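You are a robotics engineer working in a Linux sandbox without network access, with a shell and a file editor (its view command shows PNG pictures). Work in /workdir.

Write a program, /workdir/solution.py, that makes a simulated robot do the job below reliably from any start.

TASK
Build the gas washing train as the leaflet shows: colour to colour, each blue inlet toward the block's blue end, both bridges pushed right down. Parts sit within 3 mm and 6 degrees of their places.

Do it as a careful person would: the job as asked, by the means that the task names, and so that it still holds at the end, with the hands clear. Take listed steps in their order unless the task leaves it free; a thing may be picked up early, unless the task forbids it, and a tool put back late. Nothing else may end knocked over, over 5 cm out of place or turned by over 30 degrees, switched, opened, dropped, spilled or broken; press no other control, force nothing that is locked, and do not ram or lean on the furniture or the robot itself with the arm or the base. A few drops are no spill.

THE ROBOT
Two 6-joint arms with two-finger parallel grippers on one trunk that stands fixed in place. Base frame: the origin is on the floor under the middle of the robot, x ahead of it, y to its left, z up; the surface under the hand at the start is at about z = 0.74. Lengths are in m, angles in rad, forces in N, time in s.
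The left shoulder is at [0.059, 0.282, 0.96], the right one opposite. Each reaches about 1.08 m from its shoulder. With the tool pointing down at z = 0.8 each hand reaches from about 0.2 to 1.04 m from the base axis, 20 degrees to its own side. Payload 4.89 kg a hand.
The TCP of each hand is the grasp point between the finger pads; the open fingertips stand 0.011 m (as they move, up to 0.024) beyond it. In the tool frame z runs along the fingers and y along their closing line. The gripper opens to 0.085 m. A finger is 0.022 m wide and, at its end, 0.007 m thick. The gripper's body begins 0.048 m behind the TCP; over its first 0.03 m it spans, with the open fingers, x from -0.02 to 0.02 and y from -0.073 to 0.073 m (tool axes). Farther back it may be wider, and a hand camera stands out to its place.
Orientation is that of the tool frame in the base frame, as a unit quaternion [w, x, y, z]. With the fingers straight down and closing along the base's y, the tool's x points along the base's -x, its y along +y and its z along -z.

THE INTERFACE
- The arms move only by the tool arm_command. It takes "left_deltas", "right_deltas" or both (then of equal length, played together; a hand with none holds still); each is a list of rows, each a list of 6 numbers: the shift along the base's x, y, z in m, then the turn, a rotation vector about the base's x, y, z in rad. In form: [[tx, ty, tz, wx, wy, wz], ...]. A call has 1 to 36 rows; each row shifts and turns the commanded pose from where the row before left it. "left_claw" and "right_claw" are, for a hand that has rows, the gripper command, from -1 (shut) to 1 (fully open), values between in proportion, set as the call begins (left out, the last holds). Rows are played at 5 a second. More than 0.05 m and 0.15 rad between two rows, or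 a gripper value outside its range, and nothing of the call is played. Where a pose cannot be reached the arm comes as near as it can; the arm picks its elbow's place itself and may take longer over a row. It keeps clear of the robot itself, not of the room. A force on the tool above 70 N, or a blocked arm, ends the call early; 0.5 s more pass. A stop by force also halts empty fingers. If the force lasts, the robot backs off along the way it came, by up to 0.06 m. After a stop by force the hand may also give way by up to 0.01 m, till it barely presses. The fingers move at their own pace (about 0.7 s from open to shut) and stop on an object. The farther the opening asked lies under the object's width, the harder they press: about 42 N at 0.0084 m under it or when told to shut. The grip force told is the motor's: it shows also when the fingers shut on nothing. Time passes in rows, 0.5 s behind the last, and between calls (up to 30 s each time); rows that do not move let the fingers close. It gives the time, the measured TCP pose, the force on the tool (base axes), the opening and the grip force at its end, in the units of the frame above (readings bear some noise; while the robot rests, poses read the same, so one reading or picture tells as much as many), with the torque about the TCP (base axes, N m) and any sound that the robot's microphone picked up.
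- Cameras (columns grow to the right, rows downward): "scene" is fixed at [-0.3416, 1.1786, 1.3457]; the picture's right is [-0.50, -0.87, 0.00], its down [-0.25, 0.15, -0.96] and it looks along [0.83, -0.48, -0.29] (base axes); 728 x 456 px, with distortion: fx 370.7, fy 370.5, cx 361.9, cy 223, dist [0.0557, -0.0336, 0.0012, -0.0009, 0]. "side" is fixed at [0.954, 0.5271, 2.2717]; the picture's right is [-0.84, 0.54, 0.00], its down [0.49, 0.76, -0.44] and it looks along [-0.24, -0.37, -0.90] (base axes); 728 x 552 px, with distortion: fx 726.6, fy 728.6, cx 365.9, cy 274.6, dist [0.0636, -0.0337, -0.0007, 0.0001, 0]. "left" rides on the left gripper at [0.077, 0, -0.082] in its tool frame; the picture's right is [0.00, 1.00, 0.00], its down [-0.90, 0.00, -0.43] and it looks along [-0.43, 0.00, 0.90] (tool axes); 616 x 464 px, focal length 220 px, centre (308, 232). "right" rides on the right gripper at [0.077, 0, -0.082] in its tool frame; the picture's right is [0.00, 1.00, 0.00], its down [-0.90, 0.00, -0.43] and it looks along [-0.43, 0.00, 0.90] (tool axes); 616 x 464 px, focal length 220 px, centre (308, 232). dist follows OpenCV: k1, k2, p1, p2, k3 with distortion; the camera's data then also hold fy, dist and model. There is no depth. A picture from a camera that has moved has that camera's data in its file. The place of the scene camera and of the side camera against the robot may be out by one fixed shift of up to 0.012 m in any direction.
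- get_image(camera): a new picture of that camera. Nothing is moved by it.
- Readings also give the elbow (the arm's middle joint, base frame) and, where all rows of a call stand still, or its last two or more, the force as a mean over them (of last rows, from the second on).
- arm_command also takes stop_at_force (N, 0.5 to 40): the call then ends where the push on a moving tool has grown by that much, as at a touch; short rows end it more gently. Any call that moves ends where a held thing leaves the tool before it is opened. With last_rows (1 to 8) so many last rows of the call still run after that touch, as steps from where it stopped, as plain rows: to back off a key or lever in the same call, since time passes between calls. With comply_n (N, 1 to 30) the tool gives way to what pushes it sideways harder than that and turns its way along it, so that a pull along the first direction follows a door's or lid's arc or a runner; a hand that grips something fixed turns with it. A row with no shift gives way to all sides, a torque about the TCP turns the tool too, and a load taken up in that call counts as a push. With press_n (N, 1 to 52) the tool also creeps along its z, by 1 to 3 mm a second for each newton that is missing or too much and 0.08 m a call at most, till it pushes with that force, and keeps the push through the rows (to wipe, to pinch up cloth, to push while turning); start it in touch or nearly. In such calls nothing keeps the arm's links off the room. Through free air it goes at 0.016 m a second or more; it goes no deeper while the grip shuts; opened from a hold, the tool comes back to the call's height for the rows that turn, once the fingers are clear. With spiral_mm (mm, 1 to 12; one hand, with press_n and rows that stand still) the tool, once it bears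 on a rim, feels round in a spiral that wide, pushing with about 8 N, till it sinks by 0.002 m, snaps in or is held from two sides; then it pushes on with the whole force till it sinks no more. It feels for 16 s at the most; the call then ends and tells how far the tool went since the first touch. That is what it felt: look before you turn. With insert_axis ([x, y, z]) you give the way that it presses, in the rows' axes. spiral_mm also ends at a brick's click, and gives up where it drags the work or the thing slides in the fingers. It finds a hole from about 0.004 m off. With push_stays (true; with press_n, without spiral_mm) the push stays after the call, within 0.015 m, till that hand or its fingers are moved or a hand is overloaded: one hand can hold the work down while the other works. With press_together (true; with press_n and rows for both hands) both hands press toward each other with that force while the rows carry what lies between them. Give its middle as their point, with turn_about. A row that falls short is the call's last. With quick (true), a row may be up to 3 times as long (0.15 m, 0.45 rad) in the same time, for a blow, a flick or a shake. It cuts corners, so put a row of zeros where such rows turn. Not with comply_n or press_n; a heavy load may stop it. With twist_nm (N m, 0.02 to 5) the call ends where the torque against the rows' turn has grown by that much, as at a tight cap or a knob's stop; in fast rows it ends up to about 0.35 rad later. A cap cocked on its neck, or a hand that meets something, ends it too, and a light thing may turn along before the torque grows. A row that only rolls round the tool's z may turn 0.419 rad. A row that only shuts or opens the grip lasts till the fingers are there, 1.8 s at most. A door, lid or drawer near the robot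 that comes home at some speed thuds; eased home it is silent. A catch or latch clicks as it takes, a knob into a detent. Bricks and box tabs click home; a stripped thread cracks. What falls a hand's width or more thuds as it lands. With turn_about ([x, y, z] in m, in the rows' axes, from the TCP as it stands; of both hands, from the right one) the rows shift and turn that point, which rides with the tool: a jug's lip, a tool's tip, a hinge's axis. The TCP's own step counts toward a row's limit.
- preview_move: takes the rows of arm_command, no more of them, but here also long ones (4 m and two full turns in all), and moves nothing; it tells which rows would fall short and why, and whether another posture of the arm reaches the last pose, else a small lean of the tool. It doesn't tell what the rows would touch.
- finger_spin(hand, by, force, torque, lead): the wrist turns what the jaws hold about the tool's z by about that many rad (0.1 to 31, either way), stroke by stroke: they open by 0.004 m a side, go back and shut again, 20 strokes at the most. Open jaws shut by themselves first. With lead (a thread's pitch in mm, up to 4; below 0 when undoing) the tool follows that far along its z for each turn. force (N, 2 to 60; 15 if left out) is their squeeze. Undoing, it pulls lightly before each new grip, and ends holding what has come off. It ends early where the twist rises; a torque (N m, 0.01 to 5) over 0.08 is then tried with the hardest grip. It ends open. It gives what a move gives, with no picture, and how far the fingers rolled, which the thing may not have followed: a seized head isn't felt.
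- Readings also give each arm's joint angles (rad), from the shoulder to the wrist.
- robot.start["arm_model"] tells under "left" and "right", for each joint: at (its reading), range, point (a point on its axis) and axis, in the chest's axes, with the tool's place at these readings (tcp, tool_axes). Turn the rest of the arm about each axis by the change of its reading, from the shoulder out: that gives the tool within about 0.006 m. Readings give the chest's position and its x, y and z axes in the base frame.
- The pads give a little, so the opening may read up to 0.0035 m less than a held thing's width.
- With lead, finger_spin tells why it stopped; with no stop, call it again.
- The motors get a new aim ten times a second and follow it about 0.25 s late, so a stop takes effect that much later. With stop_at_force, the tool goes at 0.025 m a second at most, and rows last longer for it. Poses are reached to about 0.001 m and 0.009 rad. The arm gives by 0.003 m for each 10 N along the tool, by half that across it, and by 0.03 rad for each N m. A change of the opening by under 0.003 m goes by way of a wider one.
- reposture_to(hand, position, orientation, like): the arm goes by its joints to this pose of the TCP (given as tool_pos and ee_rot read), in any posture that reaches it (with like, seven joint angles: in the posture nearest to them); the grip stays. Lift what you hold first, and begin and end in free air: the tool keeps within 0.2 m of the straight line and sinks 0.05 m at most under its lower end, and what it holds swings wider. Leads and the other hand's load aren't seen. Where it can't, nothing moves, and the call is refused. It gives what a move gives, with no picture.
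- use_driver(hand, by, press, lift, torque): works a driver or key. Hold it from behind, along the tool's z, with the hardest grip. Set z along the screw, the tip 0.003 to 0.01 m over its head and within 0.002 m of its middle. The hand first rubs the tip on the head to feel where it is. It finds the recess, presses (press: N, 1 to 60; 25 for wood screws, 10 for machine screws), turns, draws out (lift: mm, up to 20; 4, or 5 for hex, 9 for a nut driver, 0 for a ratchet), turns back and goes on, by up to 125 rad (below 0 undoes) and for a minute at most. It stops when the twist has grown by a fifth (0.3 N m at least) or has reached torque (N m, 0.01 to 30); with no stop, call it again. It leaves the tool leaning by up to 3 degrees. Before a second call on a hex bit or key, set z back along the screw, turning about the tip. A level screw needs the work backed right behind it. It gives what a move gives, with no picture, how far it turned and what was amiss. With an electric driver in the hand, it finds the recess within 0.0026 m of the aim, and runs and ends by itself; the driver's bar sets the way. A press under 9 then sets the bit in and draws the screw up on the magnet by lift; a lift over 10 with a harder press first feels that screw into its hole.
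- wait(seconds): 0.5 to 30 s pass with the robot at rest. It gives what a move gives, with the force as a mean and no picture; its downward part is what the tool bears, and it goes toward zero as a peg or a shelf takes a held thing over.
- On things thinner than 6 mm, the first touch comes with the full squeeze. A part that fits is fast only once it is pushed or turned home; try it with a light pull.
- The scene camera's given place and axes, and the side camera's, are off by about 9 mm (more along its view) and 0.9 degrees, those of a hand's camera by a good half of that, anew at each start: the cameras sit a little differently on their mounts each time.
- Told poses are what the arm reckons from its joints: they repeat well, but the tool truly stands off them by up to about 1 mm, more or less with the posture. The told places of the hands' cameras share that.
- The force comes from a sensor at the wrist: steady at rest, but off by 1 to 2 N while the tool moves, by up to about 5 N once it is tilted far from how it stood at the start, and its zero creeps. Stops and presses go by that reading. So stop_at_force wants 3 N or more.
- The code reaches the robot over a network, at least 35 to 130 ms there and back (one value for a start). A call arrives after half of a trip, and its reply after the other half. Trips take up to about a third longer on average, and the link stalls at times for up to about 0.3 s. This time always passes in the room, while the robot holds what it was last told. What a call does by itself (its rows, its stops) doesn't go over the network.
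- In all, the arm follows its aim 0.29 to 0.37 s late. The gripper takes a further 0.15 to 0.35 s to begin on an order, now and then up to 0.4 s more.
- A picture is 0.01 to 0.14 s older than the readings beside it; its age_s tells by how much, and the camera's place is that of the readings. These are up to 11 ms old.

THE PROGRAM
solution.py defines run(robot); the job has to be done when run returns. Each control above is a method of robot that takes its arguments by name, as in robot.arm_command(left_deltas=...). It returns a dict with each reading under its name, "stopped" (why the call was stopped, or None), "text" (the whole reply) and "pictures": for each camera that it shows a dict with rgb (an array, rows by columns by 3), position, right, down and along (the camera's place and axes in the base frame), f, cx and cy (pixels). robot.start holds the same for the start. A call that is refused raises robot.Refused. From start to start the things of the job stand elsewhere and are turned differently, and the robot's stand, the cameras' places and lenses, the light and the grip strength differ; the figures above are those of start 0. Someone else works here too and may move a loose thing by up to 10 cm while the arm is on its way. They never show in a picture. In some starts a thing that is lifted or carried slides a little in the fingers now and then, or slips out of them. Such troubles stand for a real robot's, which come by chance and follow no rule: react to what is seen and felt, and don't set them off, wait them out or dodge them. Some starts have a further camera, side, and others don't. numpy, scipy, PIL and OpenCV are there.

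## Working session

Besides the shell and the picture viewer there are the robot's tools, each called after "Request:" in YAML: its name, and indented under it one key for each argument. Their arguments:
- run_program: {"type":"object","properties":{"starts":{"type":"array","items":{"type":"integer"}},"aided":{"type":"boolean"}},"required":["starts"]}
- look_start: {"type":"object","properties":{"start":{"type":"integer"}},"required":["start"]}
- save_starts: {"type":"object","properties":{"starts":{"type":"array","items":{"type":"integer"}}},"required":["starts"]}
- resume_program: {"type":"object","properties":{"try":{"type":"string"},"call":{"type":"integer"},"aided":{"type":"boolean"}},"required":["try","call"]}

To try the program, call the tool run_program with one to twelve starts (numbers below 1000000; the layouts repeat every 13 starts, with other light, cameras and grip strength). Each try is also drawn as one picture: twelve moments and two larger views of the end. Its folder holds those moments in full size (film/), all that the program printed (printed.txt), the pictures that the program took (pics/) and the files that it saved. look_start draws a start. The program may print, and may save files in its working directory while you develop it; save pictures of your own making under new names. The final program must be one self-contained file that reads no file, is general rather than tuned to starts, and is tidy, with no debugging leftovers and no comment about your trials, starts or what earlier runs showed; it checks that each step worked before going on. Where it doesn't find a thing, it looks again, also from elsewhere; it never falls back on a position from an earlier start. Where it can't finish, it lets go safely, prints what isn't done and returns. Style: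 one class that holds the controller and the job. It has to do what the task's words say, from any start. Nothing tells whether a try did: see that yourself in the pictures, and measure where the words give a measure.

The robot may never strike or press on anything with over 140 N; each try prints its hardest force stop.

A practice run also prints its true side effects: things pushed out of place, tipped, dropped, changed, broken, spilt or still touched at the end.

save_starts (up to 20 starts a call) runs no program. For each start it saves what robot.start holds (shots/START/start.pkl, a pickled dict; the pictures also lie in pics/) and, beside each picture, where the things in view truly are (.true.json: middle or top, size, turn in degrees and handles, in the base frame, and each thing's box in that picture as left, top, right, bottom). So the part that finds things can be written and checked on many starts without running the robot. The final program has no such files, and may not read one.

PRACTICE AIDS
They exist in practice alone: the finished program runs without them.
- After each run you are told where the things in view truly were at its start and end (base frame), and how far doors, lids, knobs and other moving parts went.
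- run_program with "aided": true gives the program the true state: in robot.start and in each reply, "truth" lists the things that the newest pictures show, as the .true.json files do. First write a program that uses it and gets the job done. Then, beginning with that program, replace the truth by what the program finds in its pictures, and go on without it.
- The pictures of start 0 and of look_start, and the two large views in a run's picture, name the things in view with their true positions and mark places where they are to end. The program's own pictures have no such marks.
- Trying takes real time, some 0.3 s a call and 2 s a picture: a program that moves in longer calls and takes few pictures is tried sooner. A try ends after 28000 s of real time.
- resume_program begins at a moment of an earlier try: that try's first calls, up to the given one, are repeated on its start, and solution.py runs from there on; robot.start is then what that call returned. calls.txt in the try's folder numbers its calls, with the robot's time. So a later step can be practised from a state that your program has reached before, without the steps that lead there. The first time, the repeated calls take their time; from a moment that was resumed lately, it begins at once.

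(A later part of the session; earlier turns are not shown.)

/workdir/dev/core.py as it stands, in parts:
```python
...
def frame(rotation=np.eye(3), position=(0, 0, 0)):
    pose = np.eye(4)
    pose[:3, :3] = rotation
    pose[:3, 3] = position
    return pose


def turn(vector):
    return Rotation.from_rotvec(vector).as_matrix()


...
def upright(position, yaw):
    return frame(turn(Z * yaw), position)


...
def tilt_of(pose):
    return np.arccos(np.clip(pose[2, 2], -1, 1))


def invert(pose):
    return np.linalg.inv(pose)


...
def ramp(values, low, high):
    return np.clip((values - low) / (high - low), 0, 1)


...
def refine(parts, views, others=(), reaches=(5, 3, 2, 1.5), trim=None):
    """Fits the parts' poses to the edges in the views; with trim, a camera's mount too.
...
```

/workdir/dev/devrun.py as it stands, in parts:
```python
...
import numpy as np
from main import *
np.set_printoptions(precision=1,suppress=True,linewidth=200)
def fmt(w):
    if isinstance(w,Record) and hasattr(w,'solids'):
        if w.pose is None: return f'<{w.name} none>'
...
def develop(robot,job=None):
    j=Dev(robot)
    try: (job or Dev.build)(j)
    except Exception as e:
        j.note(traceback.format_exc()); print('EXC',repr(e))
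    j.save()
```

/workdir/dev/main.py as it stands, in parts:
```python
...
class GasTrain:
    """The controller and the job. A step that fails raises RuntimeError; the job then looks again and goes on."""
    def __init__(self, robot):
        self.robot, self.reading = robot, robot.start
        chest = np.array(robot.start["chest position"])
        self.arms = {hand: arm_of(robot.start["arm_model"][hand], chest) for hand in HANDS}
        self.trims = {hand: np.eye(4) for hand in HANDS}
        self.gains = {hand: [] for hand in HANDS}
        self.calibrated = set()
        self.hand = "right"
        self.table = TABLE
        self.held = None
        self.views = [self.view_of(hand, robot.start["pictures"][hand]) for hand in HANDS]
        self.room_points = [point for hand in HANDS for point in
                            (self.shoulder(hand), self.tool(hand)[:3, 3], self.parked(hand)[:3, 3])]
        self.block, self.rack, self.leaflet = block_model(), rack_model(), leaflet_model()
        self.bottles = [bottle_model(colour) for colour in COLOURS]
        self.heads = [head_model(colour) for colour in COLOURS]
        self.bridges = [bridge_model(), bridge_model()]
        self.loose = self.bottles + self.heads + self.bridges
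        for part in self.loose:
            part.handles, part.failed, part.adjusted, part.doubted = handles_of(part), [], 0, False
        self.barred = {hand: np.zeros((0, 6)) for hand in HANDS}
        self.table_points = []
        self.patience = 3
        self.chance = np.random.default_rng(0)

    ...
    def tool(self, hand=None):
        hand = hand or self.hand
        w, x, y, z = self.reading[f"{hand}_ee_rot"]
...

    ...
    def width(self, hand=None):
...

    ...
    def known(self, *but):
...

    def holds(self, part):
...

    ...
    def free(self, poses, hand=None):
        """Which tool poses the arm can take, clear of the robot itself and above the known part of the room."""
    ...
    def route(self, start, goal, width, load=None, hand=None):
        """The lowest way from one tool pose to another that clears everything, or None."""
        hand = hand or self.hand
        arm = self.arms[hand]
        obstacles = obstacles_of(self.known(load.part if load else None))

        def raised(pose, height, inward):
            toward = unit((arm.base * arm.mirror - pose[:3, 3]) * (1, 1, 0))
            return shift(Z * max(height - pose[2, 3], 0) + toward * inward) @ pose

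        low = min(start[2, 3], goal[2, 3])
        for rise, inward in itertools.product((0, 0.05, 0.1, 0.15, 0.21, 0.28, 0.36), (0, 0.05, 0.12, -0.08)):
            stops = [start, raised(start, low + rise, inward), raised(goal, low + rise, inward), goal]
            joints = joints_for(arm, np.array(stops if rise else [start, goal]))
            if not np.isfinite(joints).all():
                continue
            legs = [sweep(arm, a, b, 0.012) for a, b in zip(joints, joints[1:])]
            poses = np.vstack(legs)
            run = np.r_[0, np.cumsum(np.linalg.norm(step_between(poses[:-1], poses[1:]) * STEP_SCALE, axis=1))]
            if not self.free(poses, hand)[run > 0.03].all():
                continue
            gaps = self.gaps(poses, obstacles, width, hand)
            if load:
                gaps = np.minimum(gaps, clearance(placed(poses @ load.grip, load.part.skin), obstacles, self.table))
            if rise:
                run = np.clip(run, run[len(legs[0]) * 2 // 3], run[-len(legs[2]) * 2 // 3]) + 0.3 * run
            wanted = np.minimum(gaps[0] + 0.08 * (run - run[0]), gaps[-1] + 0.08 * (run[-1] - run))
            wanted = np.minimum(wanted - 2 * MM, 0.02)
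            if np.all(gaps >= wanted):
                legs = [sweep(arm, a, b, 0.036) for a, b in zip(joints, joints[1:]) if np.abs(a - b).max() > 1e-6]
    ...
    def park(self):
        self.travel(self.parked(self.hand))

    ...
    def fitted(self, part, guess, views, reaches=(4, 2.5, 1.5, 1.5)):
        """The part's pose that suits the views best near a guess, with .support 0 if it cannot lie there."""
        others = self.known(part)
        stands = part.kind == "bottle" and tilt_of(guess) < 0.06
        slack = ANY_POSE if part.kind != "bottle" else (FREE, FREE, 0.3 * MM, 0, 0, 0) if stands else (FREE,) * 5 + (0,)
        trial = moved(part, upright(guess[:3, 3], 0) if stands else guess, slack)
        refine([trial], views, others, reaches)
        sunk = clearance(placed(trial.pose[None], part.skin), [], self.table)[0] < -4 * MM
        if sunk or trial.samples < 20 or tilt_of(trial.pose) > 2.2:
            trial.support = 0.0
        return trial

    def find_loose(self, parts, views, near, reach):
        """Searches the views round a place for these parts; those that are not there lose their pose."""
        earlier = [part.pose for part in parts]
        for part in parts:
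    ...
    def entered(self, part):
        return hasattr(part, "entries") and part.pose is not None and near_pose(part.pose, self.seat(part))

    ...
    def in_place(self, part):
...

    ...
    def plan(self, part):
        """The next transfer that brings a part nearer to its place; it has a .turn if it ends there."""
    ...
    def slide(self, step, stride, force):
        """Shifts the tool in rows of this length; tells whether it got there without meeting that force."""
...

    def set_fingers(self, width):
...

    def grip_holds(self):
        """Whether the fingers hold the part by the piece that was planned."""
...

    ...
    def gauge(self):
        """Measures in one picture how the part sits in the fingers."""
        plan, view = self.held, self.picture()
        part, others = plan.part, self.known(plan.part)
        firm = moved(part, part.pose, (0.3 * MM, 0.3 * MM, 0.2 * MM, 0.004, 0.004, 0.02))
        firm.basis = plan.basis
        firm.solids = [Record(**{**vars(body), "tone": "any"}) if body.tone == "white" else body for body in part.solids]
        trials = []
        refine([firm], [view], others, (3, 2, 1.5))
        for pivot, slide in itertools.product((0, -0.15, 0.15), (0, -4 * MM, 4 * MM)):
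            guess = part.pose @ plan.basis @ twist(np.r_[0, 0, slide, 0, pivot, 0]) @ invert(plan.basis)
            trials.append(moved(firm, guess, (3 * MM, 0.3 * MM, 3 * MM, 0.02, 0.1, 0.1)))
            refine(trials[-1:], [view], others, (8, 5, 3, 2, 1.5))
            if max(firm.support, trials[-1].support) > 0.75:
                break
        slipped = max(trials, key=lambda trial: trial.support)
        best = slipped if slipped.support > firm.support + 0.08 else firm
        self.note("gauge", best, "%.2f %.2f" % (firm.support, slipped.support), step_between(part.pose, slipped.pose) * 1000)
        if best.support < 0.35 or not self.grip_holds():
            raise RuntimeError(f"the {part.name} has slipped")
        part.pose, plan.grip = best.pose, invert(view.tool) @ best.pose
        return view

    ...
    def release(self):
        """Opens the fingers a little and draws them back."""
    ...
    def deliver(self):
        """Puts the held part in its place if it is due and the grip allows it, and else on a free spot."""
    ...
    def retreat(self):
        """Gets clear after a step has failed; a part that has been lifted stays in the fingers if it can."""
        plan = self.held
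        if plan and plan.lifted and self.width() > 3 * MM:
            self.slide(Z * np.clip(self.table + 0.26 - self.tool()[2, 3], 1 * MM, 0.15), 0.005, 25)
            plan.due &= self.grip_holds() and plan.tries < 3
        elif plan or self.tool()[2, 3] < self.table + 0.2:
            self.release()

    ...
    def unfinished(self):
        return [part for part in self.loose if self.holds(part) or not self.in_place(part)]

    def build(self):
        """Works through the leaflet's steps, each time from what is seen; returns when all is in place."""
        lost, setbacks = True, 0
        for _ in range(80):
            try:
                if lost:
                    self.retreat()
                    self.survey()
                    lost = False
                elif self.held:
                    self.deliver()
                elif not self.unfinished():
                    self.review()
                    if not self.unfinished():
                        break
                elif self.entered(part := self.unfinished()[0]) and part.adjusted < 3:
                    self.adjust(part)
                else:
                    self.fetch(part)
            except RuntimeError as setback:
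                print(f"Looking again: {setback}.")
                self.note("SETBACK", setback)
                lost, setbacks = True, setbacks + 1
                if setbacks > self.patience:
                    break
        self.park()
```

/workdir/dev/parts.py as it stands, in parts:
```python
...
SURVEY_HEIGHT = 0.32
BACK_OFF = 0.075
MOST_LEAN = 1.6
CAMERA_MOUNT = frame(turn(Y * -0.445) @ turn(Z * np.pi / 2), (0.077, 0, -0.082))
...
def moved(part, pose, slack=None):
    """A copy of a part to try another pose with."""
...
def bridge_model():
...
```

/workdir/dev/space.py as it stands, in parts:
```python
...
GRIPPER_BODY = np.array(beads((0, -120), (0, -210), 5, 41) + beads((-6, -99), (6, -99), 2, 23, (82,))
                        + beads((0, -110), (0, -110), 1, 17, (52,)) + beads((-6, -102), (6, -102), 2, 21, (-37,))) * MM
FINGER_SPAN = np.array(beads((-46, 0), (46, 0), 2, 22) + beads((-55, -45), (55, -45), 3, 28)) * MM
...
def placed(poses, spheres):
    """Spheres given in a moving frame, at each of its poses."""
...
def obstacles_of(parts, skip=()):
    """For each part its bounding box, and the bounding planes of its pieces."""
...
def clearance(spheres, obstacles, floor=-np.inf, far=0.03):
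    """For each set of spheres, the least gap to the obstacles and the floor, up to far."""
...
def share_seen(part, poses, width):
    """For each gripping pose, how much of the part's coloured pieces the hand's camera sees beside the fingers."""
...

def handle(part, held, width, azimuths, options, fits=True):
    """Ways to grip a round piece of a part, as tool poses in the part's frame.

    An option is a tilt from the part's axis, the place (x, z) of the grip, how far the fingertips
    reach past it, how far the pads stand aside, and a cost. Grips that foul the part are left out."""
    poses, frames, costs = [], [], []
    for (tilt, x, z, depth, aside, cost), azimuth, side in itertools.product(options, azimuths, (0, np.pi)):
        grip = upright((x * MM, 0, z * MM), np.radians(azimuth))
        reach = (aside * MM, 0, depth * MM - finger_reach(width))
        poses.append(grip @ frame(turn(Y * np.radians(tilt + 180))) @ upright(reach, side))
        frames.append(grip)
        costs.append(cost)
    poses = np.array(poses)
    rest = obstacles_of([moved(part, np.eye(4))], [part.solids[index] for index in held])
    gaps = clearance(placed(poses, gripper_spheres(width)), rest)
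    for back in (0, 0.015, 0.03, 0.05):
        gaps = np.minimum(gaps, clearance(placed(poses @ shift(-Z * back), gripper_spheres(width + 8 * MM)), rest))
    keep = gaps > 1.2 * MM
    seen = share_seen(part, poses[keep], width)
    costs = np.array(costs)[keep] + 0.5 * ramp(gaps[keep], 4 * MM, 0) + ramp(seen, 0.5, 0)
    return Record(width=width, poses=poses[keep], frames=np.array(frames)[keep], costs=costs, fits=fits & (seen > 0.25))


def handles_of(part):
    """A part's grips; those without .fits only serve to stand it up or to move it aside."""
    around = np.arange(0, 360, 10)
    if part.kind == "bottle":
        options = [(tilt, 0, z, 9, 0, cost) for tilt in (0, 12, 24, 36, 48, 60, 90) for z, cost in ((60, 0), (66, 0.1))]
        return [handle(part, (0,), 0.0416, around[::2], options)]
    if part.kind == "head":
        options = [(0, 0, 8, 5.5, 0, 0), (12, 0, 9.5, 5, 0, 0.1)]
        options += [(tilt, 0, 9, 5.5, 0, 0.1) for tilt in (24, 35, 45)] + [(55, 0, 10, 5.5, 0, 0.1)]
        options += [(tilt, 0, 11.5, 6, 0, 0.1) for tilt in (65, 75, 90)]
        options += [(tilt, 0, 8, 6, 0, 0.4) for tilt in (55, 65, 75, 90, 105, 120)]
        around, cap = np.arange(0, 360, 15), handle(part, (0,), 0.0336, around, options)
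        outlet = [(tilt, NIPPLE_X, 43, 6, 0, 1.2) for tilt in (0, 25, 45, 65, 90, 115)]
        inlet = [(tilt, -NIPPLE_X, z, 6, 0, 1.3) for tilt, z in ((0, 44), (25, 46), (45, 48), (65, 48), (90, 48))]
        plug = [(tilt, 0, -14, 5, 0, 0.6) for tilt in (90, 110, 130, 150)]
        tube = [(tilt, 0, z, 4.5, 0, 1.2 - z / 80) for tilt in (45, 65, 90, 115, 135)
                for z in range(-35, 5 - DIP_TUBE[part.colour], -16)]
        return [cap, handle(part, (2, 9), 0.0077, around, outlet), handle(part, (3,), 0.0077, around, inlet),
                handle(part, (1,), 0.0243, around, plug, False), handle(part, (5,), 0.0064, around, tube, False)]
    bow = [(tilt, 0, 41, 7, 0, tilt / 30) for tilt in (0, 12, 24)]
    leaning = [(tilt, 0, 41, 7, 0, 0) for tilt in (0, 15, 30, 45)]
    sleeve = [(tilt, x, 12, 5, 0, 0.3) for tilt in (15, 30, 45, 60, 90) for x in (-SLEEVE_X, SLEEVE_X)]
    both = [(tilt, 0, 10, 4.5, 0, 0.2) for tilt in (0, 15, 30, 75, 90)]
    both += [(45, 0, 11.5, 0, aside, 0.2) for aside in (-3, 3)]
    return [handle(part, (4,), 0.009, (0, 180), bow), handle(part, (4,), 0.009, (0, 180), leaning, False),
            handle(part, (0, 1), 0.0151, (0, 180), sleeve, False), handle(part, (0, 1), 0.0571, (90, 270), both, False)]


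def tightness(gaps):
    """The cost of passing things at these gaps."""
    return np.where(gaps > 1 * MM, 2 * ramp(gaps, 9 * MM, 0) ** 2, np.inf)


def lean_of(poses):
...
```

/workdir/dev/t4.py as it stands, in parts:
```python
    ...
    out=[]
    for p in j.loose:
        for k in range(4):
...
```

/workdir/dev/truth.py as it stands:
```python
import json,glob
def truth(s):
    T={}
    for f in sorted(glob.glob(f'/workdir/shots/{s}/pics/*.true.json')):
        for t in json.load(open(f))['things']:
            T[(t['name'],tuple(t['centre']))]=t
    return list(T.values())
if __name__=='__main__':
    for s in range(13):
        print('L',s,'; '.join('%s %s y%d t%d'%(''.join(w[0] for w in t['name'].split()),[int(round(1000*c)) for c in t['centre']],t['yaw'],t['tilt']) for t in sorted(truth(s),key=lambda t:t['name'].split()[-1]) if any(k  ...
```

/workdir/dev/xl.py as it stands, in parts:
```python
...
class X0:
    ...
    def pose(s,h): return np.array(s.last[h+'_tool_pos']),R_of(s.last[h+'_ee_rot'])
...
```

```bash
cd /workdir; python3 - <<'E'
s=open('dev/space.py').read()
def rep(a,b,n=1):
    global s
    assert s.count(a)>=1,a
    assert n==0 or s.count(a)==n,(s.count(a),a)
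    s=s.replace(a,b)
rep("def handle(part, held, width, azimuths, options, fits=True):","def handle(part, held, width, azimuths, options, fits=True, axes=np.eye(3)):")
rep("An option is a tilt from the part's axis,","An option is a tilt from the piece's axis,")
rep("grip = upright((x * MM, 0, z * MM), np.radians(azimuth))","grip = frame(axes @ turn(Z * np.radians(azimuth)), (x * MM, 0, z * MM))")
rep("        costs.append(cost)\n","        costs.append(cost + (part.kind == \"bridge\") * 0.6 * lean_of(poses[-1]))\n")
a=s.index("    bow = [(tilt, 0, 41, 7"); b=s.index("def tightness")
s=s[:a]+'''    bow = [(90 + lean, 0, 41, 7, 0, abs(lean) / 40) for lean in (0, 12, -12, 24, -24, 45, -45)]
    sleeve = [(tilt, x, 12, 5, 0, 0.8) for tilt in (15, 30, 45, 60, 75, 90) for x in (-SLEEVE_X, SLEEVE_X)]
    both = [(tilt, 0, 11, 4.5, 0, 0.6) for tilt in (0, 15, 30, 45, 60, 75, 90)]
    both += [(tilt, 0, 11.5, 0, aside, 0.7) for tilt in (45, 60) for aside in (-3, 3)]
    return [handle(part, (4,), 0.009, np.arange(-60, 61, 10), bow, axes=turn(Y * -np.pi / 2)),
            handle(part, (0, 1), 0.0571, (90, 270), both), handle(part, (0, 1), 0.0151, around[::2], sleeve)]


'''+s[b:]
open('dev/space.py','w').write(s)
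E
python3 - <<'E'
import sys,time; sys.path.insert(0,'/workdir/dev')
from space import *
for p in (bridge_model(),):
    t=time.time(); H=handles_of(p); print(p.name,'%.1fs'%(time.time()-t),[(round(h.width*1000),len(h.poses),int(h.fits.sum()),np.round(np.quantile(share_seen(p,h.poses,h.width),[0,.2,.5,1]),2).tolist()) for h in H])
    i=np.argmin(H[0].costs); print(H[0].poses[i].round(3),H[0].costs[i],H[0].frames[i].round(3))
E
sed -i 's/^    for p in j.loose:$/    for p in j.loose:\n        if p.kind not in os.environ.get("K","bottle head bridge"): p.pose=j.seat(p); continue/' dev/t4.py
export K=bridge; (python3 dev/t4.py 0 1 2 3 4 5 > v/a.txt &  python3 dev/t4.py 6 7 8 9 10 11 > v/b.txt; wait); cat v/a.txt v/b.txt
```

```text
bridge 0.1s [(9, 182, 182, [0.29, 0.54, 0.62, 0.92]), (57, 44, 44, [0.75, 0.75, 0.75, 0.83]), (15, 264, 244, [0.25, 0.5, 0.71, 0.75])]
[[-1.     0.     0.     0.   ]
 [ 0.     1.     0.     0.   ]
 [ 0.     0.    -1.     0.058]
 [ 0.     0.     0.     1.   ]] 0.0 [[ 0.     0.    -1.     0.   ]
 [ 0.     1.     0.     0.   ]
 [ 1.     0.     0.     0.041]
 [ 0.     0.     0.     1.   ]]
L 0 bbr r c2.5 l33/30 w9+16 | bbr r c5.1 l7/75 w15+16 4s
L 1 bbr r c0.5 l10/10 w9+16 | bbr r c0.5 l10/10 w9+16
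L 2 bbr r c0.5 l10/10 w9+16 | bbr r c1.1 l21/20 w9+16
L 3 bbr r c0.8 l19/20 w9+16 | bbr r c0.4 l1/0 w9+16
L 4 bbr r c0.5 l9/10 w9+16 | bbr r c2.5 l14/15 w15+16
L 5 bbr r c0.4 l1/0 w9+16 | bbr r c1.2 l32/30 w9+16
L 6 bbr r c0.5 l2/0 w9+16 | bbr r c1.6 l31/30 w9+16
L 7 bbr r c0.6 l10/10 w9+16 | bbr r c1.1 l19/20 w9+16
L 8 bbr r c0.5 l9/10 w9+16 | bbr r c2.5 l23/23 w9+16
L 9 bbr r c0.5 l10/10 w9+16 | bbr r c2.9 l29/46 w9+16
L 10 bbr r c0.5 l10/10 w9+16 | bbr r c0.5 l10/10 w9+16
L 11 bbr r c0.5 l10/10 w9+16 | bbr r c2.0 l30/30 w9+16
```

```bash
cd /workdir; python3 - <<'E'
s=open('dev/main.py').read()
def rep(a,b,n=1):
    global s
    assert s.count(a)>=1,a
    assert n==0 or s.count(a)==n,(s.count(a),a)
    s=s.replace(a,b)
rep('''            if not self.free(poses, hand)[run > 0.03].all():
                continue
''','''            bottoms = placed(poses, carried) @ (0, 0, 1, -1) - self.table
            aside = np.min([np.hypot(*(poses - end)[:, :2, 3].T) for end in (start, goal)], axis=0)
            if np.any(bottoms.min(1) < np.minimum(aside - 0.04, CARRY_HEIGHT)) or not self.free(poses, hand)[run > 0.03].all():
                continue
''')
rep('''        obstacles = obstacles_of(self.known(load.part if load else None))
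''','''        obstacles = obstacles_of(self.known(load.part if load else None))
        carried = np.vstack([FINGER_SPAN, GRIPPER_BODY] + (list(placed(load.grip[None], load.part.skin[::5])) if load else []))
''')
rep('''        refine([trial], views, others, reaches)
        sunk''','''        refine([trial], views, others, reaches)
        if part.kind == "bridge" and tilt_of(trial.pose) > 0.9:
            flipped = moved(trial, trial.pose @ frame(turn(X * np.pi), 2 * part.anchor * Z))
            refine([flipped], views, others, reaches[1:])
            for option in (trial, flipped):
                bow = placed(option.pose[None], np.pad(part.solids[4].skin, ((0, 0), (0, 1))))
                option.support -= 0.2 * ramp(clearance(bow, obstacles_of(others), self.table)[0], 2 * MM, 10 * MM)
            trial = max(trial, flipped, key=lambda option: option.support)
        sunk''')
rep('''        plan = self.held
        if plan and plan.lifted and self.width() > 3 * MM:
''','''        plan = self.held
        if plan and plan.lifted:
            self.set_fingers(0)
        if plan and plan.lifted and self.width() > 1.5 * MM:
''')
rep('''        if best.support < 0.35 or not self.grip_holds():
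            raise RuntimeError(f"the {part.name} has slipped")
        part.pose, plan.grip = best.pose, invert(view.tool) @ best.pose
''','''        if not self.grip_holds() or best.support < 0.35 and (plan.fits or best.samples > 60):
            raise RuntimeError(f"the {part.name} has slipped")
        if best.support >= 0.35:
            part.pose, plan.grip = best.pose, invert(view.tool) @ best.pose
''')
rep("            except RuntimeError as setback:","            except (RuntimeError, self.robot.Refused) as setback:")
rep('''                if setbacks > self.patience:
                    break
        self.park()
''','''                if setbacks > PATIENCE:
                    break

    def let_go(self):
        """Leaves a part that is still held on a free spot or, failing that, on whatever lies under it."""
        try:
            if self.held and self.held.lifted and self.width() > 1.5 * MM:
                self.held.due = self.held.onward = False
                self.deliver()
        except (RuntimeError, self.robot.Refused):
            if self.held:
                self.slide(-Z * (self.tool()[2, 3] - self.table), 3 * MM, 3)
        if self.held or self.tool()[2, 3] < self.table + 0.2:
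            self.release()

    def work(self):
        """Does the job, leaves the hands clear and tells what is not done."""
        self.build()
        try:
            self.let_go()
            self.park()
        except (RuntimeError, self.robot.Refused) as setback:
            print(f"The arm stays where it is: {setback}.")
        names = [part.name for part in self.unfinished()]
        print(f"Not done: {', '.join(names)} not in place." if names else "The gas washing train is built.")


def run(robot):
    GasTrain(robot).work()
''')
rep("        self.patience = 3\n","")
rep('''        return hasattr(part, "entries") and part.pose is not None and''','''        return hasattr(part, "entries") and part.pose is not None and self.block.pose is not None and''')
rep('''        return [part for part in self.loose if self.holds(part) or not self.in_place(part)]''','''        return [part for part in self.loose if self.holds(part) or part.doubted or not self.in_place(part)]''')
open('dev/main.py','w').write(s)
s=open('dev/parts.py').read()
rep("BACK_OFF = 0.075\n","CARRY_HEIGHT = 0.12\nBACK_OFF = 0.075\nPATIENCE = 14\n")
open('dev/parts.py','w').write(s)
s=open('dev/devrun.py').read()
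rep("Dev.build","Dev.work")
rep("from main import *\n","from main import *\nimport main\nmain.PATIENCE=4\n")
open('dev/devrun.py','w').write(s)
E
cat > dev/build.py <<'E'
"""dev/build.py [dev]: writes solution.py, either the single-file program or a frozen copy with logging."""
import ast,re,sys
names=['core','kin','parts','search','space','main']
src={n:open(f'/workdir/dev/{n}.py').read() for n in names}
head='''"""Builds the gas washing train: bottles into the block, heads onto the bottles, bridges onto the heads.

Every thing is a small model of convex pieces. Its pose is found by fitting the model's outline to pictures of
the hand cameras; grips and ways are chosen against the same models, and each step is measured afterwards.
"""
import functools
import itertools
from types import SimpleNamespace as Record

import cv2
import numpy as np
from scipy import ndimage
from scipy.spatial import ConvexHull
from scipy.spatial.transform import Rotation
'''
titles={'core':'Poses, shapes and edge fitting','kin':'Arm kinematics','parts':'Models of the things','search':'Searching pictures','space':'Gripper shape, clearance and grips','main':'The robot and the job'}
body=''
for n in names:
    t=re.sub(r'^(import|from) .*\n','',src[n],flags=re.M).strip('\n')
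    body+=f'\n\n# {titles[n]}\n\n'+('\n' if t.startswith(('def ','class ')) else '')+t+'\n'
text=head+body
if 'dev' in sys.argv:
    d=re.sub(r'^(from main import \*|import main)\n','',open('/workdir/dev/devrun.py').read(),flags=re.M).replace('main.PATIENCE','PATIENCE')
    text+='\n'+d+'\ndef run(robot): develop(robot)\n'
else:
    lines=text.split('\n'); drop=set()
    for node in ast.walk(ast.parse(text)):
        if isinstance(node,ast.Expr) and isinstance(node.value,ast.Call) and getattr(node.value.func,'attr','')=='note': drop|=set(range(node.lineno-1,node.end_lineno))
        if isinstance(node,ast.FunctionDef) and node.name=='note': drop|=set(range(node.lineno-1,node.end_lineno+1))
    text='\n'.join(l for i,l in enumerate(lines) if i not in drop)
compile(text,'solution.py','exec')
open('/workdir/solution.py','w').write(text); print(len(text.split('\n')),'lines; longest',max(map(len,text.split('\n'))))
E
python3 dev/build.py; python3 dev/build.py dev
unset K; (python3 dev/t4.py 0 1 2 3 4 5 > v/a.txt &  python3 dev/t4.py 6 7 8 9 10 11 > v/b.txt; wait); cat v/a.txt v/b.txt | sed 's/[ryg]bo r c0.[56] l[0-9/]* w42+16 | //g'; grep "move.* w 0.00" runs/009_start10/notes.txt | cut -c1-120 | head -3
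```

```text
1704 lines; longest 139
1769 lines; longest 290
L 0 rhe r c5.6 l17/90 w8+16 turn 24s | yhe r c2.6 l14/65 w34+16 turn | ghe~ r c4.8 l9/9 w8+16 9s | ghe r c2.3 l27/55 w34+16 turn | bbr r c2.5 l33/30 w9+16 | bbr r c5.1 l7/75 w15+16
L 1 ybo r c0.5 l0/0 w42+16 5s | gbo r c0.5 l0/0 w42+16 6s | rhe~ r c4.3 l4/4 w24+16 8s | rhe r c2.4 l15/75 w34+16 | yhe r c1.3 l0/0 w34+16 | ghe~ r c7.1 l8/17 w6+16 14s | ghe r c2.6 l27/55 w34+16 turn | bbr r c0.5 l10/10 w9+16 3s | bbr r c0.5 l10/10 w9+16
L 2 rhe r c2.4 l6/75 w34+16 3s | yhe r c1.2 l0/0 w34+16 | ghe r c3.1 l12/75 w34+16 turn | bbr r c0.5 l10/10 w9+16 3s | bbr r c1.1 l21/20 w9+16
L 3 rhe r c1.0 l1/0 w34+16 | yhe r c2.2 l57/24 w34+16 | ghe~ r c3.9 l8/9 w34+16 12s | ghe r c2.5 l17/65 w34+16 3s | bbr r c0.8 l19/20 w9+16 | bbr r c0.4 l1/0 w9+16
L 4 rhe r c4.5 l23/75 w34+8 6s | yhe r c1.5 l12/12 w34+16 | ghe r c1.2 l0/0 w34+16 | bbr r c0.5 l9/10 w9+16 5s | bbr r c2.5 l14/15 w15+16 5s
L 5 rhe r c2.8 l16/75 w34+16 | yhe r c2.9 l18/65 w34+16 turn | ghe~ r c4.9 l17/17 w8+16 4s | ghe r c2.5 l27/55 w34+16 turn | bbr r c0.4 l1/0 w9+16 | bbr r c1.2 l32/30 w9+16
L 6 rhe r c4.4 l21/75 w34+16 turn | yhe~ r c8.3 l15/15 w6+8 19s | yhe r c2.6 l17/65 w34+16 turn | ghe r c3.3 l8/75 w34+16 turn | bbr r c0.5 l2/0 w9+16 | bbr r c1.6 l31/30 w9+16
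L 7 rhe r c1.6 l12/12 w34+16 | yhe r c2.8 l22/65 w34+16 | ghe r c1.3 l0/0 w34+16 | bbr r c0.6 l10/10 w9+16 | bbr r c1.1 l19/20 w9+16
L 8 rhe r c1.4 l33/45 w34+16 | yhe r c1.6 l37/45 w34+16 | ghe~ r c6.0 l38/40 w8+16 13s | ghe r c2.8 l27/55 w34+16 turn | bbr r c0.5 l9/10 w9+16 | bbr r c2.5 l23/23 w9+16
L 9 rhe~ l c5.4 l3/2 w6+16 18s | rhe r c2.6 l15/75 w34+16 | yhe r c1.5 l12/12 w34+16 | ghe r c1.2 l0/0 w34+16 | bbr r c0.5 l10/10 w9+16 | bbr r c2.9 l29/46 w9+16
L 10 rhe~ r c4.1 l5/5 w34+16 10s | rhe r c3.5 l16/75 w34+16 turn | yhe r c3.5 l15/75 w34+16 turn | ghe r c1.2 l0/0 w34+16 | bbr r c0.5 l10/10 w9+16 | bbr r c0.5 l10/10 w9+16
L 11 rhe r c2.5 l8/75 w34+16 | yhe r c4.3 l55/25 w8+16 7s | ghe r c4.1 l62/25 w8+16 16s | bbr r c0.5 l10/10 w9+16 | bbr r c2.0 l30/30 w9+16
[184 p63 t446]   move 1 None [0.5851, -0.4016, 0.82] F [0.2, 0.3, 1.1] w 0.0087  
[190 p65 t458]   move 23 5 [0.4044, -0.496, 0.9641] F [0.1, 0.3, 0.5] w 0.0087 stopped in row 11 F 
[193 p66 t464]   move 23 5 [0.4047, -0.4962, 0.9546] F [0.0, 0.0, 2.1] w 0.0087 stopped in row 19 F 
```

Request:
run_program:
  starts: [7,2,12,0]
  aided: true

```text
start 7: the program ran to its end; ended at 818 s after 368 calls; force stops 0; side effects: none; picture: runs/011_start7/film.png
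truly, at the start (base frame, m): bottle block middle [0.419, -0.572, 0.757], turned 85.0 degrees; red banded gas bottle middle [0.475, -0.766, 0.792], turned 55.0 degrees; red bottle head middle [0.651, -0.422, 0.843], turned -90.0 degrees; yellow banded gas bottle middle [0.418, -0.395, 0.792], turned 84.0 degrees; yellow bottle head middle [0.758, -0.503, 0.755], turned -167.0 degrees; green banded gas bottle middle [0.328, -0.39, 0.792], turned 101.0 degrees; green bottle head middle [0.595, -0.422, 0.823], turned -90.0 degrees; glass bridge middle [0.523, -0.481, 0.775], turned -29.0 degrees; glass bridge middle [0.66, -0.494, 0.775], turned 26.0 degrees; head rack middle [0.595, -0.457, 0.79], turned -90.0 degrees
truly, at the end (base frame, m): bottle block middle [0.419, -0.572, 0.757], turned 85.0 degrees; red banded gas bottle middle [0.413, -0.646, 0.801], turned 67.0 degrees; red bottle head middle [0.413, -0.646, 0.857], turned 84.0 degrees; yellow banded gas bottle middle [0.419, -0.569, 0.801], turned 79.0 degrees; yellow bottle head middle [0.419, -0.57, 0.837], turned 84.0 degrees; green banded gas bottle middle [0.427, -0.493, 0.801], turned 40.0 degrees; green bottle head middle [0.427, -0.493, 0.837], turned 84.0 degrees; glass bridge middle [0.423, -0.531, 0.915], turned -96.0 degrees; glass bridge middle [0.416, -0.607, 0.915], turned -95.0 degrees
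Looking again: the green bottle has moved.
Looking again: the yellow head cannot be set right.
Looking again: the yellow head cannot be set right.
Looking again: the yellow head is not where it was.
Looking again: the yellow head cannot be gripped.
Not done: yellow head, bridge not in place.
real time 1070 s, cpu 94 s

start 2: the program ran to its end; ended at 450 s after 172 calls; force stops 0; side effects: none; picture: runs/011_start2/film.png
truly, at the start (base frame, m): bottle block middle [0.651, -0.186, 0.757], turned -39.0 degrees; red banded gas bottle middle [0.627, -0.306, 0.792], turned 87.0 degrees; red bottle head middle [0.782, 0.149, 0.757], turned -131.0 degrees; yellow banded gas bottle middle [0.492, -0.027, 0.792], turned 62.0 degrees; yellow bottle head middle [0.557, 0.059, 0.823], turned -49.0 degrees; green banded gas bottle middle [0.462, -0.151, 0.792], turned -165.0 degrees; green bottle head middle [0.475, -0.103, 0.754], turned 96.0 degrees; glass bridge middle [0.621, 0.011, 0.781], turned 41.0 degrees; glass bridge middle [0.685, 0.09, 0.775], turned -154.0 degrees; head rack middle [0.622, 0.07, 0.79], turned -49.0 degrees; right hotplate plug middle [0.663, 0.494, 0.786], turned -45.0 degrees
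truly, at the end (base frame, m): bottle block middle [0.652, -0.186, 0.757], turned -39.0 degrees; red banded gas bottle middle [0.595, -0.14, 0.801], turned 153.0 degrees; red bottle head middle [0.782, 0.149, 0.757], turned -131.0 degrees; yellow banded gas bottle middle [0.653, -0.187, 0.801], turned -67.0 degrees; yellow bottle head middle [0.557, 0.059, 0.823], turned -49.0 degrees; green banded gas bottle middle [0.709, -0.062, 0.792], turned 123.0 degrees; green bottle head middle [0.475, -0.103, 0.754], turned 96.0 degrees; glass bridge middle [0.621, 0.011, 0.781], turned 41.0 degrees; glass bridge middle [0.685, 0.09, 0.775], turned -154.0 degrees
Looking again: the green bottle has moved.
Looking again: the green bottle has moved.
Looking again: the green bottle has moved.
Looking again: the green bottle has moved.
Looking again: the green bottle has slipped.
Not done: green bottle, red head, yellow head, green head, bridge, bridge not in place.
real time 586 s, cpu 98 s

start 12: the program ran to its end; ended at 789 s after 351 calls; force stops 0; side effects: none; picture: runs/011_start12/film.png
truly, at the start (base frame, m): bottle block middle [0.394, -0.5, 0.757], turned -85.0 degrees; red banded gas bottle middle [0.299, -0.661, 0.792], turned -98.0 degrees; red bottle head middle [0.293, -0.352, 0.757], turned 162.0 degrees; yellow banded gas bottle middle [0.29, -0.59, 0.792], turned -158.0 degrees; yellow bottle head middle [0.651, -0.368, 0.806], turned 141.0 degrees; green banded gas bottle middle [0.307, -0.301, 0.792], turned -65.0 degrees; green bottle head middle [0.307, -0.387, 0.754], turned -41.0 degrees; glass bridge middle [0.505, -0.401, 0.781], turned 0.0 degrees; glass bridge middle [0.585, -0.401, 0.781], turned 0.0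 degrees; head rack middle [0.545, -0.358, 0.79], turned -90.0 degrees; right hotplate plug middle [0.868, -0.07, 0.786], turned -90.0 degrees; gas train leaflet middle [0.681, -0.665, 0.873], turned -121.0 degrees
truly, at the end (base frame, m): bottle block middle [0.394, -0.5, 0.757], turned -85.0 degrees; red banded gas bottle middle [0.388, -0.427, 0.801], turned 17.0 degrees; red bottle head middle [0.387, -0.427, 0.857], turned -86.0 degrees; yellow banded gas bottle middle [0.395, -0.503, 0.801], turned 133.0 degrees; yellow bottle head middle [0.394, -0.502, 0.837], turned -85.0 degrees; green banded gas bottle middle [0.4, -0.578, 0.801], turned 165.0 degrees; green bottle head middle [0.4, -0.578, 0.837], turned -83.0 degrees; glass bridge middle [0.39, -0.466, 0.915], turned 95.0 degrees; glass bridge middle [0.397, -0.541, 0.915], turned -87.0 degrees; head rack middle [0.545, -0.358, 0.79], turned -90.0 degrees
Looking again: the yellow head met something above its place.
Looking again: the bridge does not go in.
Looking again: the bridge is not where it was.
Looking again: the red head cannot be set right.
Looking again: the red head cannot be set right.
Not done: red head, yellow head, green head, bridge, bridge not in place.
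real time 1030 s, cpu 101 s

start 0: the program ran to its end; ended at 898 s after 366 calls; force stops 0; side effects: none; picture: runs/011_start0/film.png
truly, at the start (base frame, m): bottle block middle [0.598, -0.12, 0.757], turned -46.0 degrees; red banded gas bottle middle [0.841, -0.289, 0.792], turned -5.0 degrees; red bottle head middle [0.666, 0.128, 0.769], turned 60.0 degrees; yellow banded gas bottle middle [0.452, -0.092, 0.792], turned -15.0 degrees; yellow bottle head middle [0.426, -0.04, 0.753], turned 71.0 degrees; green banded gas bottle middle [0.571, -0.224, 0.792], turned -12.0 degrees; green bottle head middle [0.608, 0.206, 0.754], turned -7.0 degrees; glass bridge middle [0.604, 0.088, 0.775], turned -139.0 degrees; glass bridge middle [0.659, 0.261, 0.747], turned -34.0 degrees; head rack middle [0.597, 0.09, 0.79], turned -42.0 degrees; right hotplate plug middle [0.628, 0.529, 0.786], turned -45.0 degrees
truly, at the end (base frame, m): bottle block middle [0.598, -0.12, 0.757], turned -46.0 degrees; red banded gas bottle middle [0.547, -0.067, 0.801], turned -6.0 degrees; red bottle head middle [0.547, -0.067, 0.857], turned -45.0 degrees; yellow banded gas bottle middle [0.6, -0.122, 0.801], turned 97.0 degrees; yellow bottle head middle [0.6, -0.121, 0.837], turned -46.0 degrees; green banded gas bottle middle [0.654, -0.176, 0.801], turned -92.0 degrees; green bottle head middle [0.653, -0.175, 0.837], turned -46.0 degrees; glass bridge middle [0.574, -0.094, 0.915], turned 134.0 degrees; glass bridge middle [0.659, 0.261, 0.747], turned -34.0 degrees
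Looking again: the arm did not arrive.
Looking again: the bridge cannot be gripped.
Looking again: the bridge cannot be gripped.
Looking again: the bridge cannot be gripped.
Looking again: the bridge cannot be gripped.
Not done: bridge not in place.
real time 1125 s, cpu 114 s
```

```bash
cd /workdir; cat > dev/n.sh <<'E'
#!/bin/bash
# n.sh run from to [extra exclusions]
grep -v "   host\|   block\|  move${4:+\\|$4}" /workdir/runs/$1/notes.txt | awk -v a=$2 -v b=$3 '{n=substr($1,2)+0} n>=a&&n<=b' | sed 's/  */ /g; s/ tilt / t/; s/ yaw / y/; s/ sup / s/' | cut -c1-150
E
chmod +x dev/n.sh; dev/n.sh 011_start2 0 999 "found\|standing"
```

```text
[12 p7 t25] calibrated <block [ 651.6 -186.8 740. ] y-38.7 t0.0 s0.98/1380> [ 0. 0. 0. 0. -0. 0.] 5
[22 p12 t60] measure <red bottle [ 625.1 -306.5 739.9] y-0.0 t0.0 s1.00/40>
[22 p12 t60] PLAN <red bottle [ 625.1 -306.5 739.9] y-0.0 t0.0 s0.00/0> right -2.88 0.4697 lean 0 2.107e-08
[24 p13 t64] hover <red bottle [ 625.5 -306.3 739.9] y-0.0 t0.0 s1.00/22> [ 0.4 0.2 -0. -0.2 0.4 0. ]
[28 p14 t72] gauge <red bottle [ 625.2 -304.9 773.9] y0.4 t1.4 s1.00/37> 0.92 1.00 [ 0.5 1.2 0.1 21.3 -1.2 -0. ]
[28 p14 t72] DELIVER 1.833 [ 592.3 -139.3 749. ] lean 0.02137
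[30 p15 t77] gauge <red bottle [ 592.1 -139.4 781.8] y66.1 t0.3 s1.00/37> 1.00 1.00 [-0. 0.1 0.1 -0.2 2.1 0. ]
[30 p15 t77] error [ 1.3 -0.6 0.2 -3.7 -2.9 4.2]
[32 p16 t78] gauge <red bottle [ 593.2 -140.3 781.5] y66.1 t0.3 s1.00/37> 1.00 1.00 [ 0.1 0. 0.1 -0.4 -0.6 -0. ]
[32 p16 t78] error [ 0.6 -0.1 0.5 -3.6 -3.2 4.6]
[34 p16 t86] left 0.5529
[38 p17 t93] measure <red bottle [ 594. -139.4 749.7] y0.0 t0.0 s1.00/42>
[40 p18 t95] measure <yellow bottle [491.9 -26.7 739.9] y-0.0 t0.0 s0.98/42>
[40 p18 t95] PLAN <yellow bottle [491.9 -26.7 739.9] y-0.0 t0.0 s0.00/0> right -1.309 0.4697 lean 0 2.98e-08
[42 p19 t100] hover <yellow bottle [492. -26.5 739.9] y-0.0 t0.0 s1.00/24> [ 0.2 0.2 0. -0.3 0.2 -0. ]
[46 p20 t108] gauge <yellow bottle [492.1 -26.6 773.3] y0.0 t0.3 s0.82/38> 0.82 0.87 [ -0.4 -1. -0.1 -15.9 1.8 0. ]
[46 p20 t108] DELIVER -1.571 [ 652.7 -187.2 749. ] lean 0.0004075
[48 p21 t116] gauge <yellow bottle [ 652.8 -187.1 781.7] y-128.7 t0.1 s0.95/38> 0.95 1.00 [-0.5 1.6 -0.3 22.2 13.4 0. ]
[48 p21 t116] error [-0.5 -0.5 0.3 0.7 0.6 0.5]
[50 p21 t124] left -0.1872
[54 p22 t130] measure <yellow bottle [ 652.7 -187. 749.1] y-0.0 t0.0 s0.95/42>
[56 p23 t133] measure <green bottle [ 461.5 -151.3 739.9] y0.0 t0.0 s1.00/42>
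[56 p23 t133] PLAN <green bottle [ 461.5 -151.3 739.9] y0.0 t0.0 s0.00/0> right -2.88 0.4697 lean 0 2.98e-08
[58 p24 t137] hover <green bottle [ 461. -151.7 740. ] y-0.0 t0.0 s1.00/22> [-0.6 -0.4 0.1 0.5 -0.6 0. ]
[62 p25 t146] gauge <green bottle [ 461.1 -150.7 773.9] y-0.1 t1.3 s1.00/37> 0.35 1.00 [ 0.2 1. 0.6 24.8 -6.8 0. ]
[62 p25 t146] DELIVER 1.833 [ 711.7 -234.9 749. ] lean 0.02571
[64 p26 t151] gauge <green bottle [ 710.8 -234.5 782.1] y66.4 t0.2 s1.00/38> 1.00 1.00 [-0.2 0. 0.3 -3.5 6.2 0. ]
[64 p26 t151] error [ 1. -0.4 -0. -3.2 -2.8 -0.7]
[66 p26 t155] left 20.84
[67 p26 t158] left 16 20.64
[68 p26 t163] left 25 7.844
[70 p27 t166] gauge <green bottle [ 711.7 -236.2 783. ] y66.2 t3.7 s0.97/35> 0.51 0.97 [ 1.3 -4.2 0.2 -71.8 -20.2 0.4]
[70 p27 t166] error [-0. 1.1 -0.9 63.1 16.5 1.9]
[72 p28 t168] gauge <green bottle [ 711.5 -234.9 782.9] y66.3 t0.1 s0.97/36> 0.97 0.97 [ 0.1 0. 0.5 -3.1 -1.3 -0. ]
[72 p28 t168] error [ 0.2 -0. -0.8 -1.9 -1.1 1.4]
[73 p28 t175] left -3.362
[77 p29 t182] measure <green bottle [ 713.3 -236.4 745.9] y0.0 t0.0 s1.00/42>
[77 p29 t182] ADJUST <green bottle [ 713.3 -236.4 745.9] y0.0 t0.0 s0.00/0>
[79 p30 t190] hover <green bottle [ 713.3 -236.4 745.9] y0.0 t0.0 s0.00/22> [ 0. -0. 0. -0. -0. -0.]
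[79 p30 t190] SETBACK the green bottle has moved
[96 p38 t224] ADJUST <green bottle [ 712.4 -236. 745.8] y-0.0 t0.0 s0.00/0>
[98 p39 t243] hover <green bottle [ 712.4 -236. 745.8] y-0.0 t0.0 s0.00/22> [-0. 0. 0. -0. -0. 0.]
[98 p39 t243] SETBACK the green bottle has moved
[115 p47 t277] ADJUST <green bottle [ 712.4 -236.1 745.8] y-0.0 t0.0 s0.00/0>
[117 p48 t295] hover <green bottle [ 712.4 -236.1 745.8] y-0.0 t0.0 s0.00/22> [ 0. -0. 0. -0. 0. 0.]
[117 p48 t295] SETBACK the green bottle has moved
[136 p57 t347] measure <green bottle [ 709.5 -234.6 745.8] y-0.0 t0.0 s0.76/41>
[136 p57 t347] PLAN <green bottle [ 709.5 -234.6 745.8] y-0.0 t0.0 s0.00/0> right -1.001e-16 0.4697 lean 0 0
[138 p58 t356] hover <green bottle [ 709.5 -234.6 745.8] y-0.0 t0.0 s0.00/21> [ 0. -0. 0. 0. 0. -0.]
[138 p58 t356] SETBACK the green bottle has moved
[157 p67 t410] measure <green bottle [ 710.7 -237.1 745.8] y-0.0 t0.0 s0.95/40>
[157 p67 t410] PLAN <green bottle [ 710.7 -237.1 745.8] y-0.0 t0.0 s0.00/0> right -2.88 0.4697 lean 0 0
[159 p68 t415] hover <green bottle [ 710.8 -237.2 745.8] y-0.0 t0.0 s0.33/24> [ 0.1 -0.1 0. 0.1 0.1 -0. ]
[163 p69 t425] gauge <green bottle [ 702.2 -231. 797.1] y0.7 t12.3 s0.15/26> 0.00 0.15 [ -8.3 6.9 7.2 137.4 164.7 -0.1]
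[163 p69 t425] SETBACK the green bottle has slipped
[163 p69 t425] DELIVER None [705.8 -60.3 740. ] lean 2.107e-08
[171 p71 t443] measure <green bottle [706.8 -60.1 774.3] y0.0 t0.0 s0.00/42>
```

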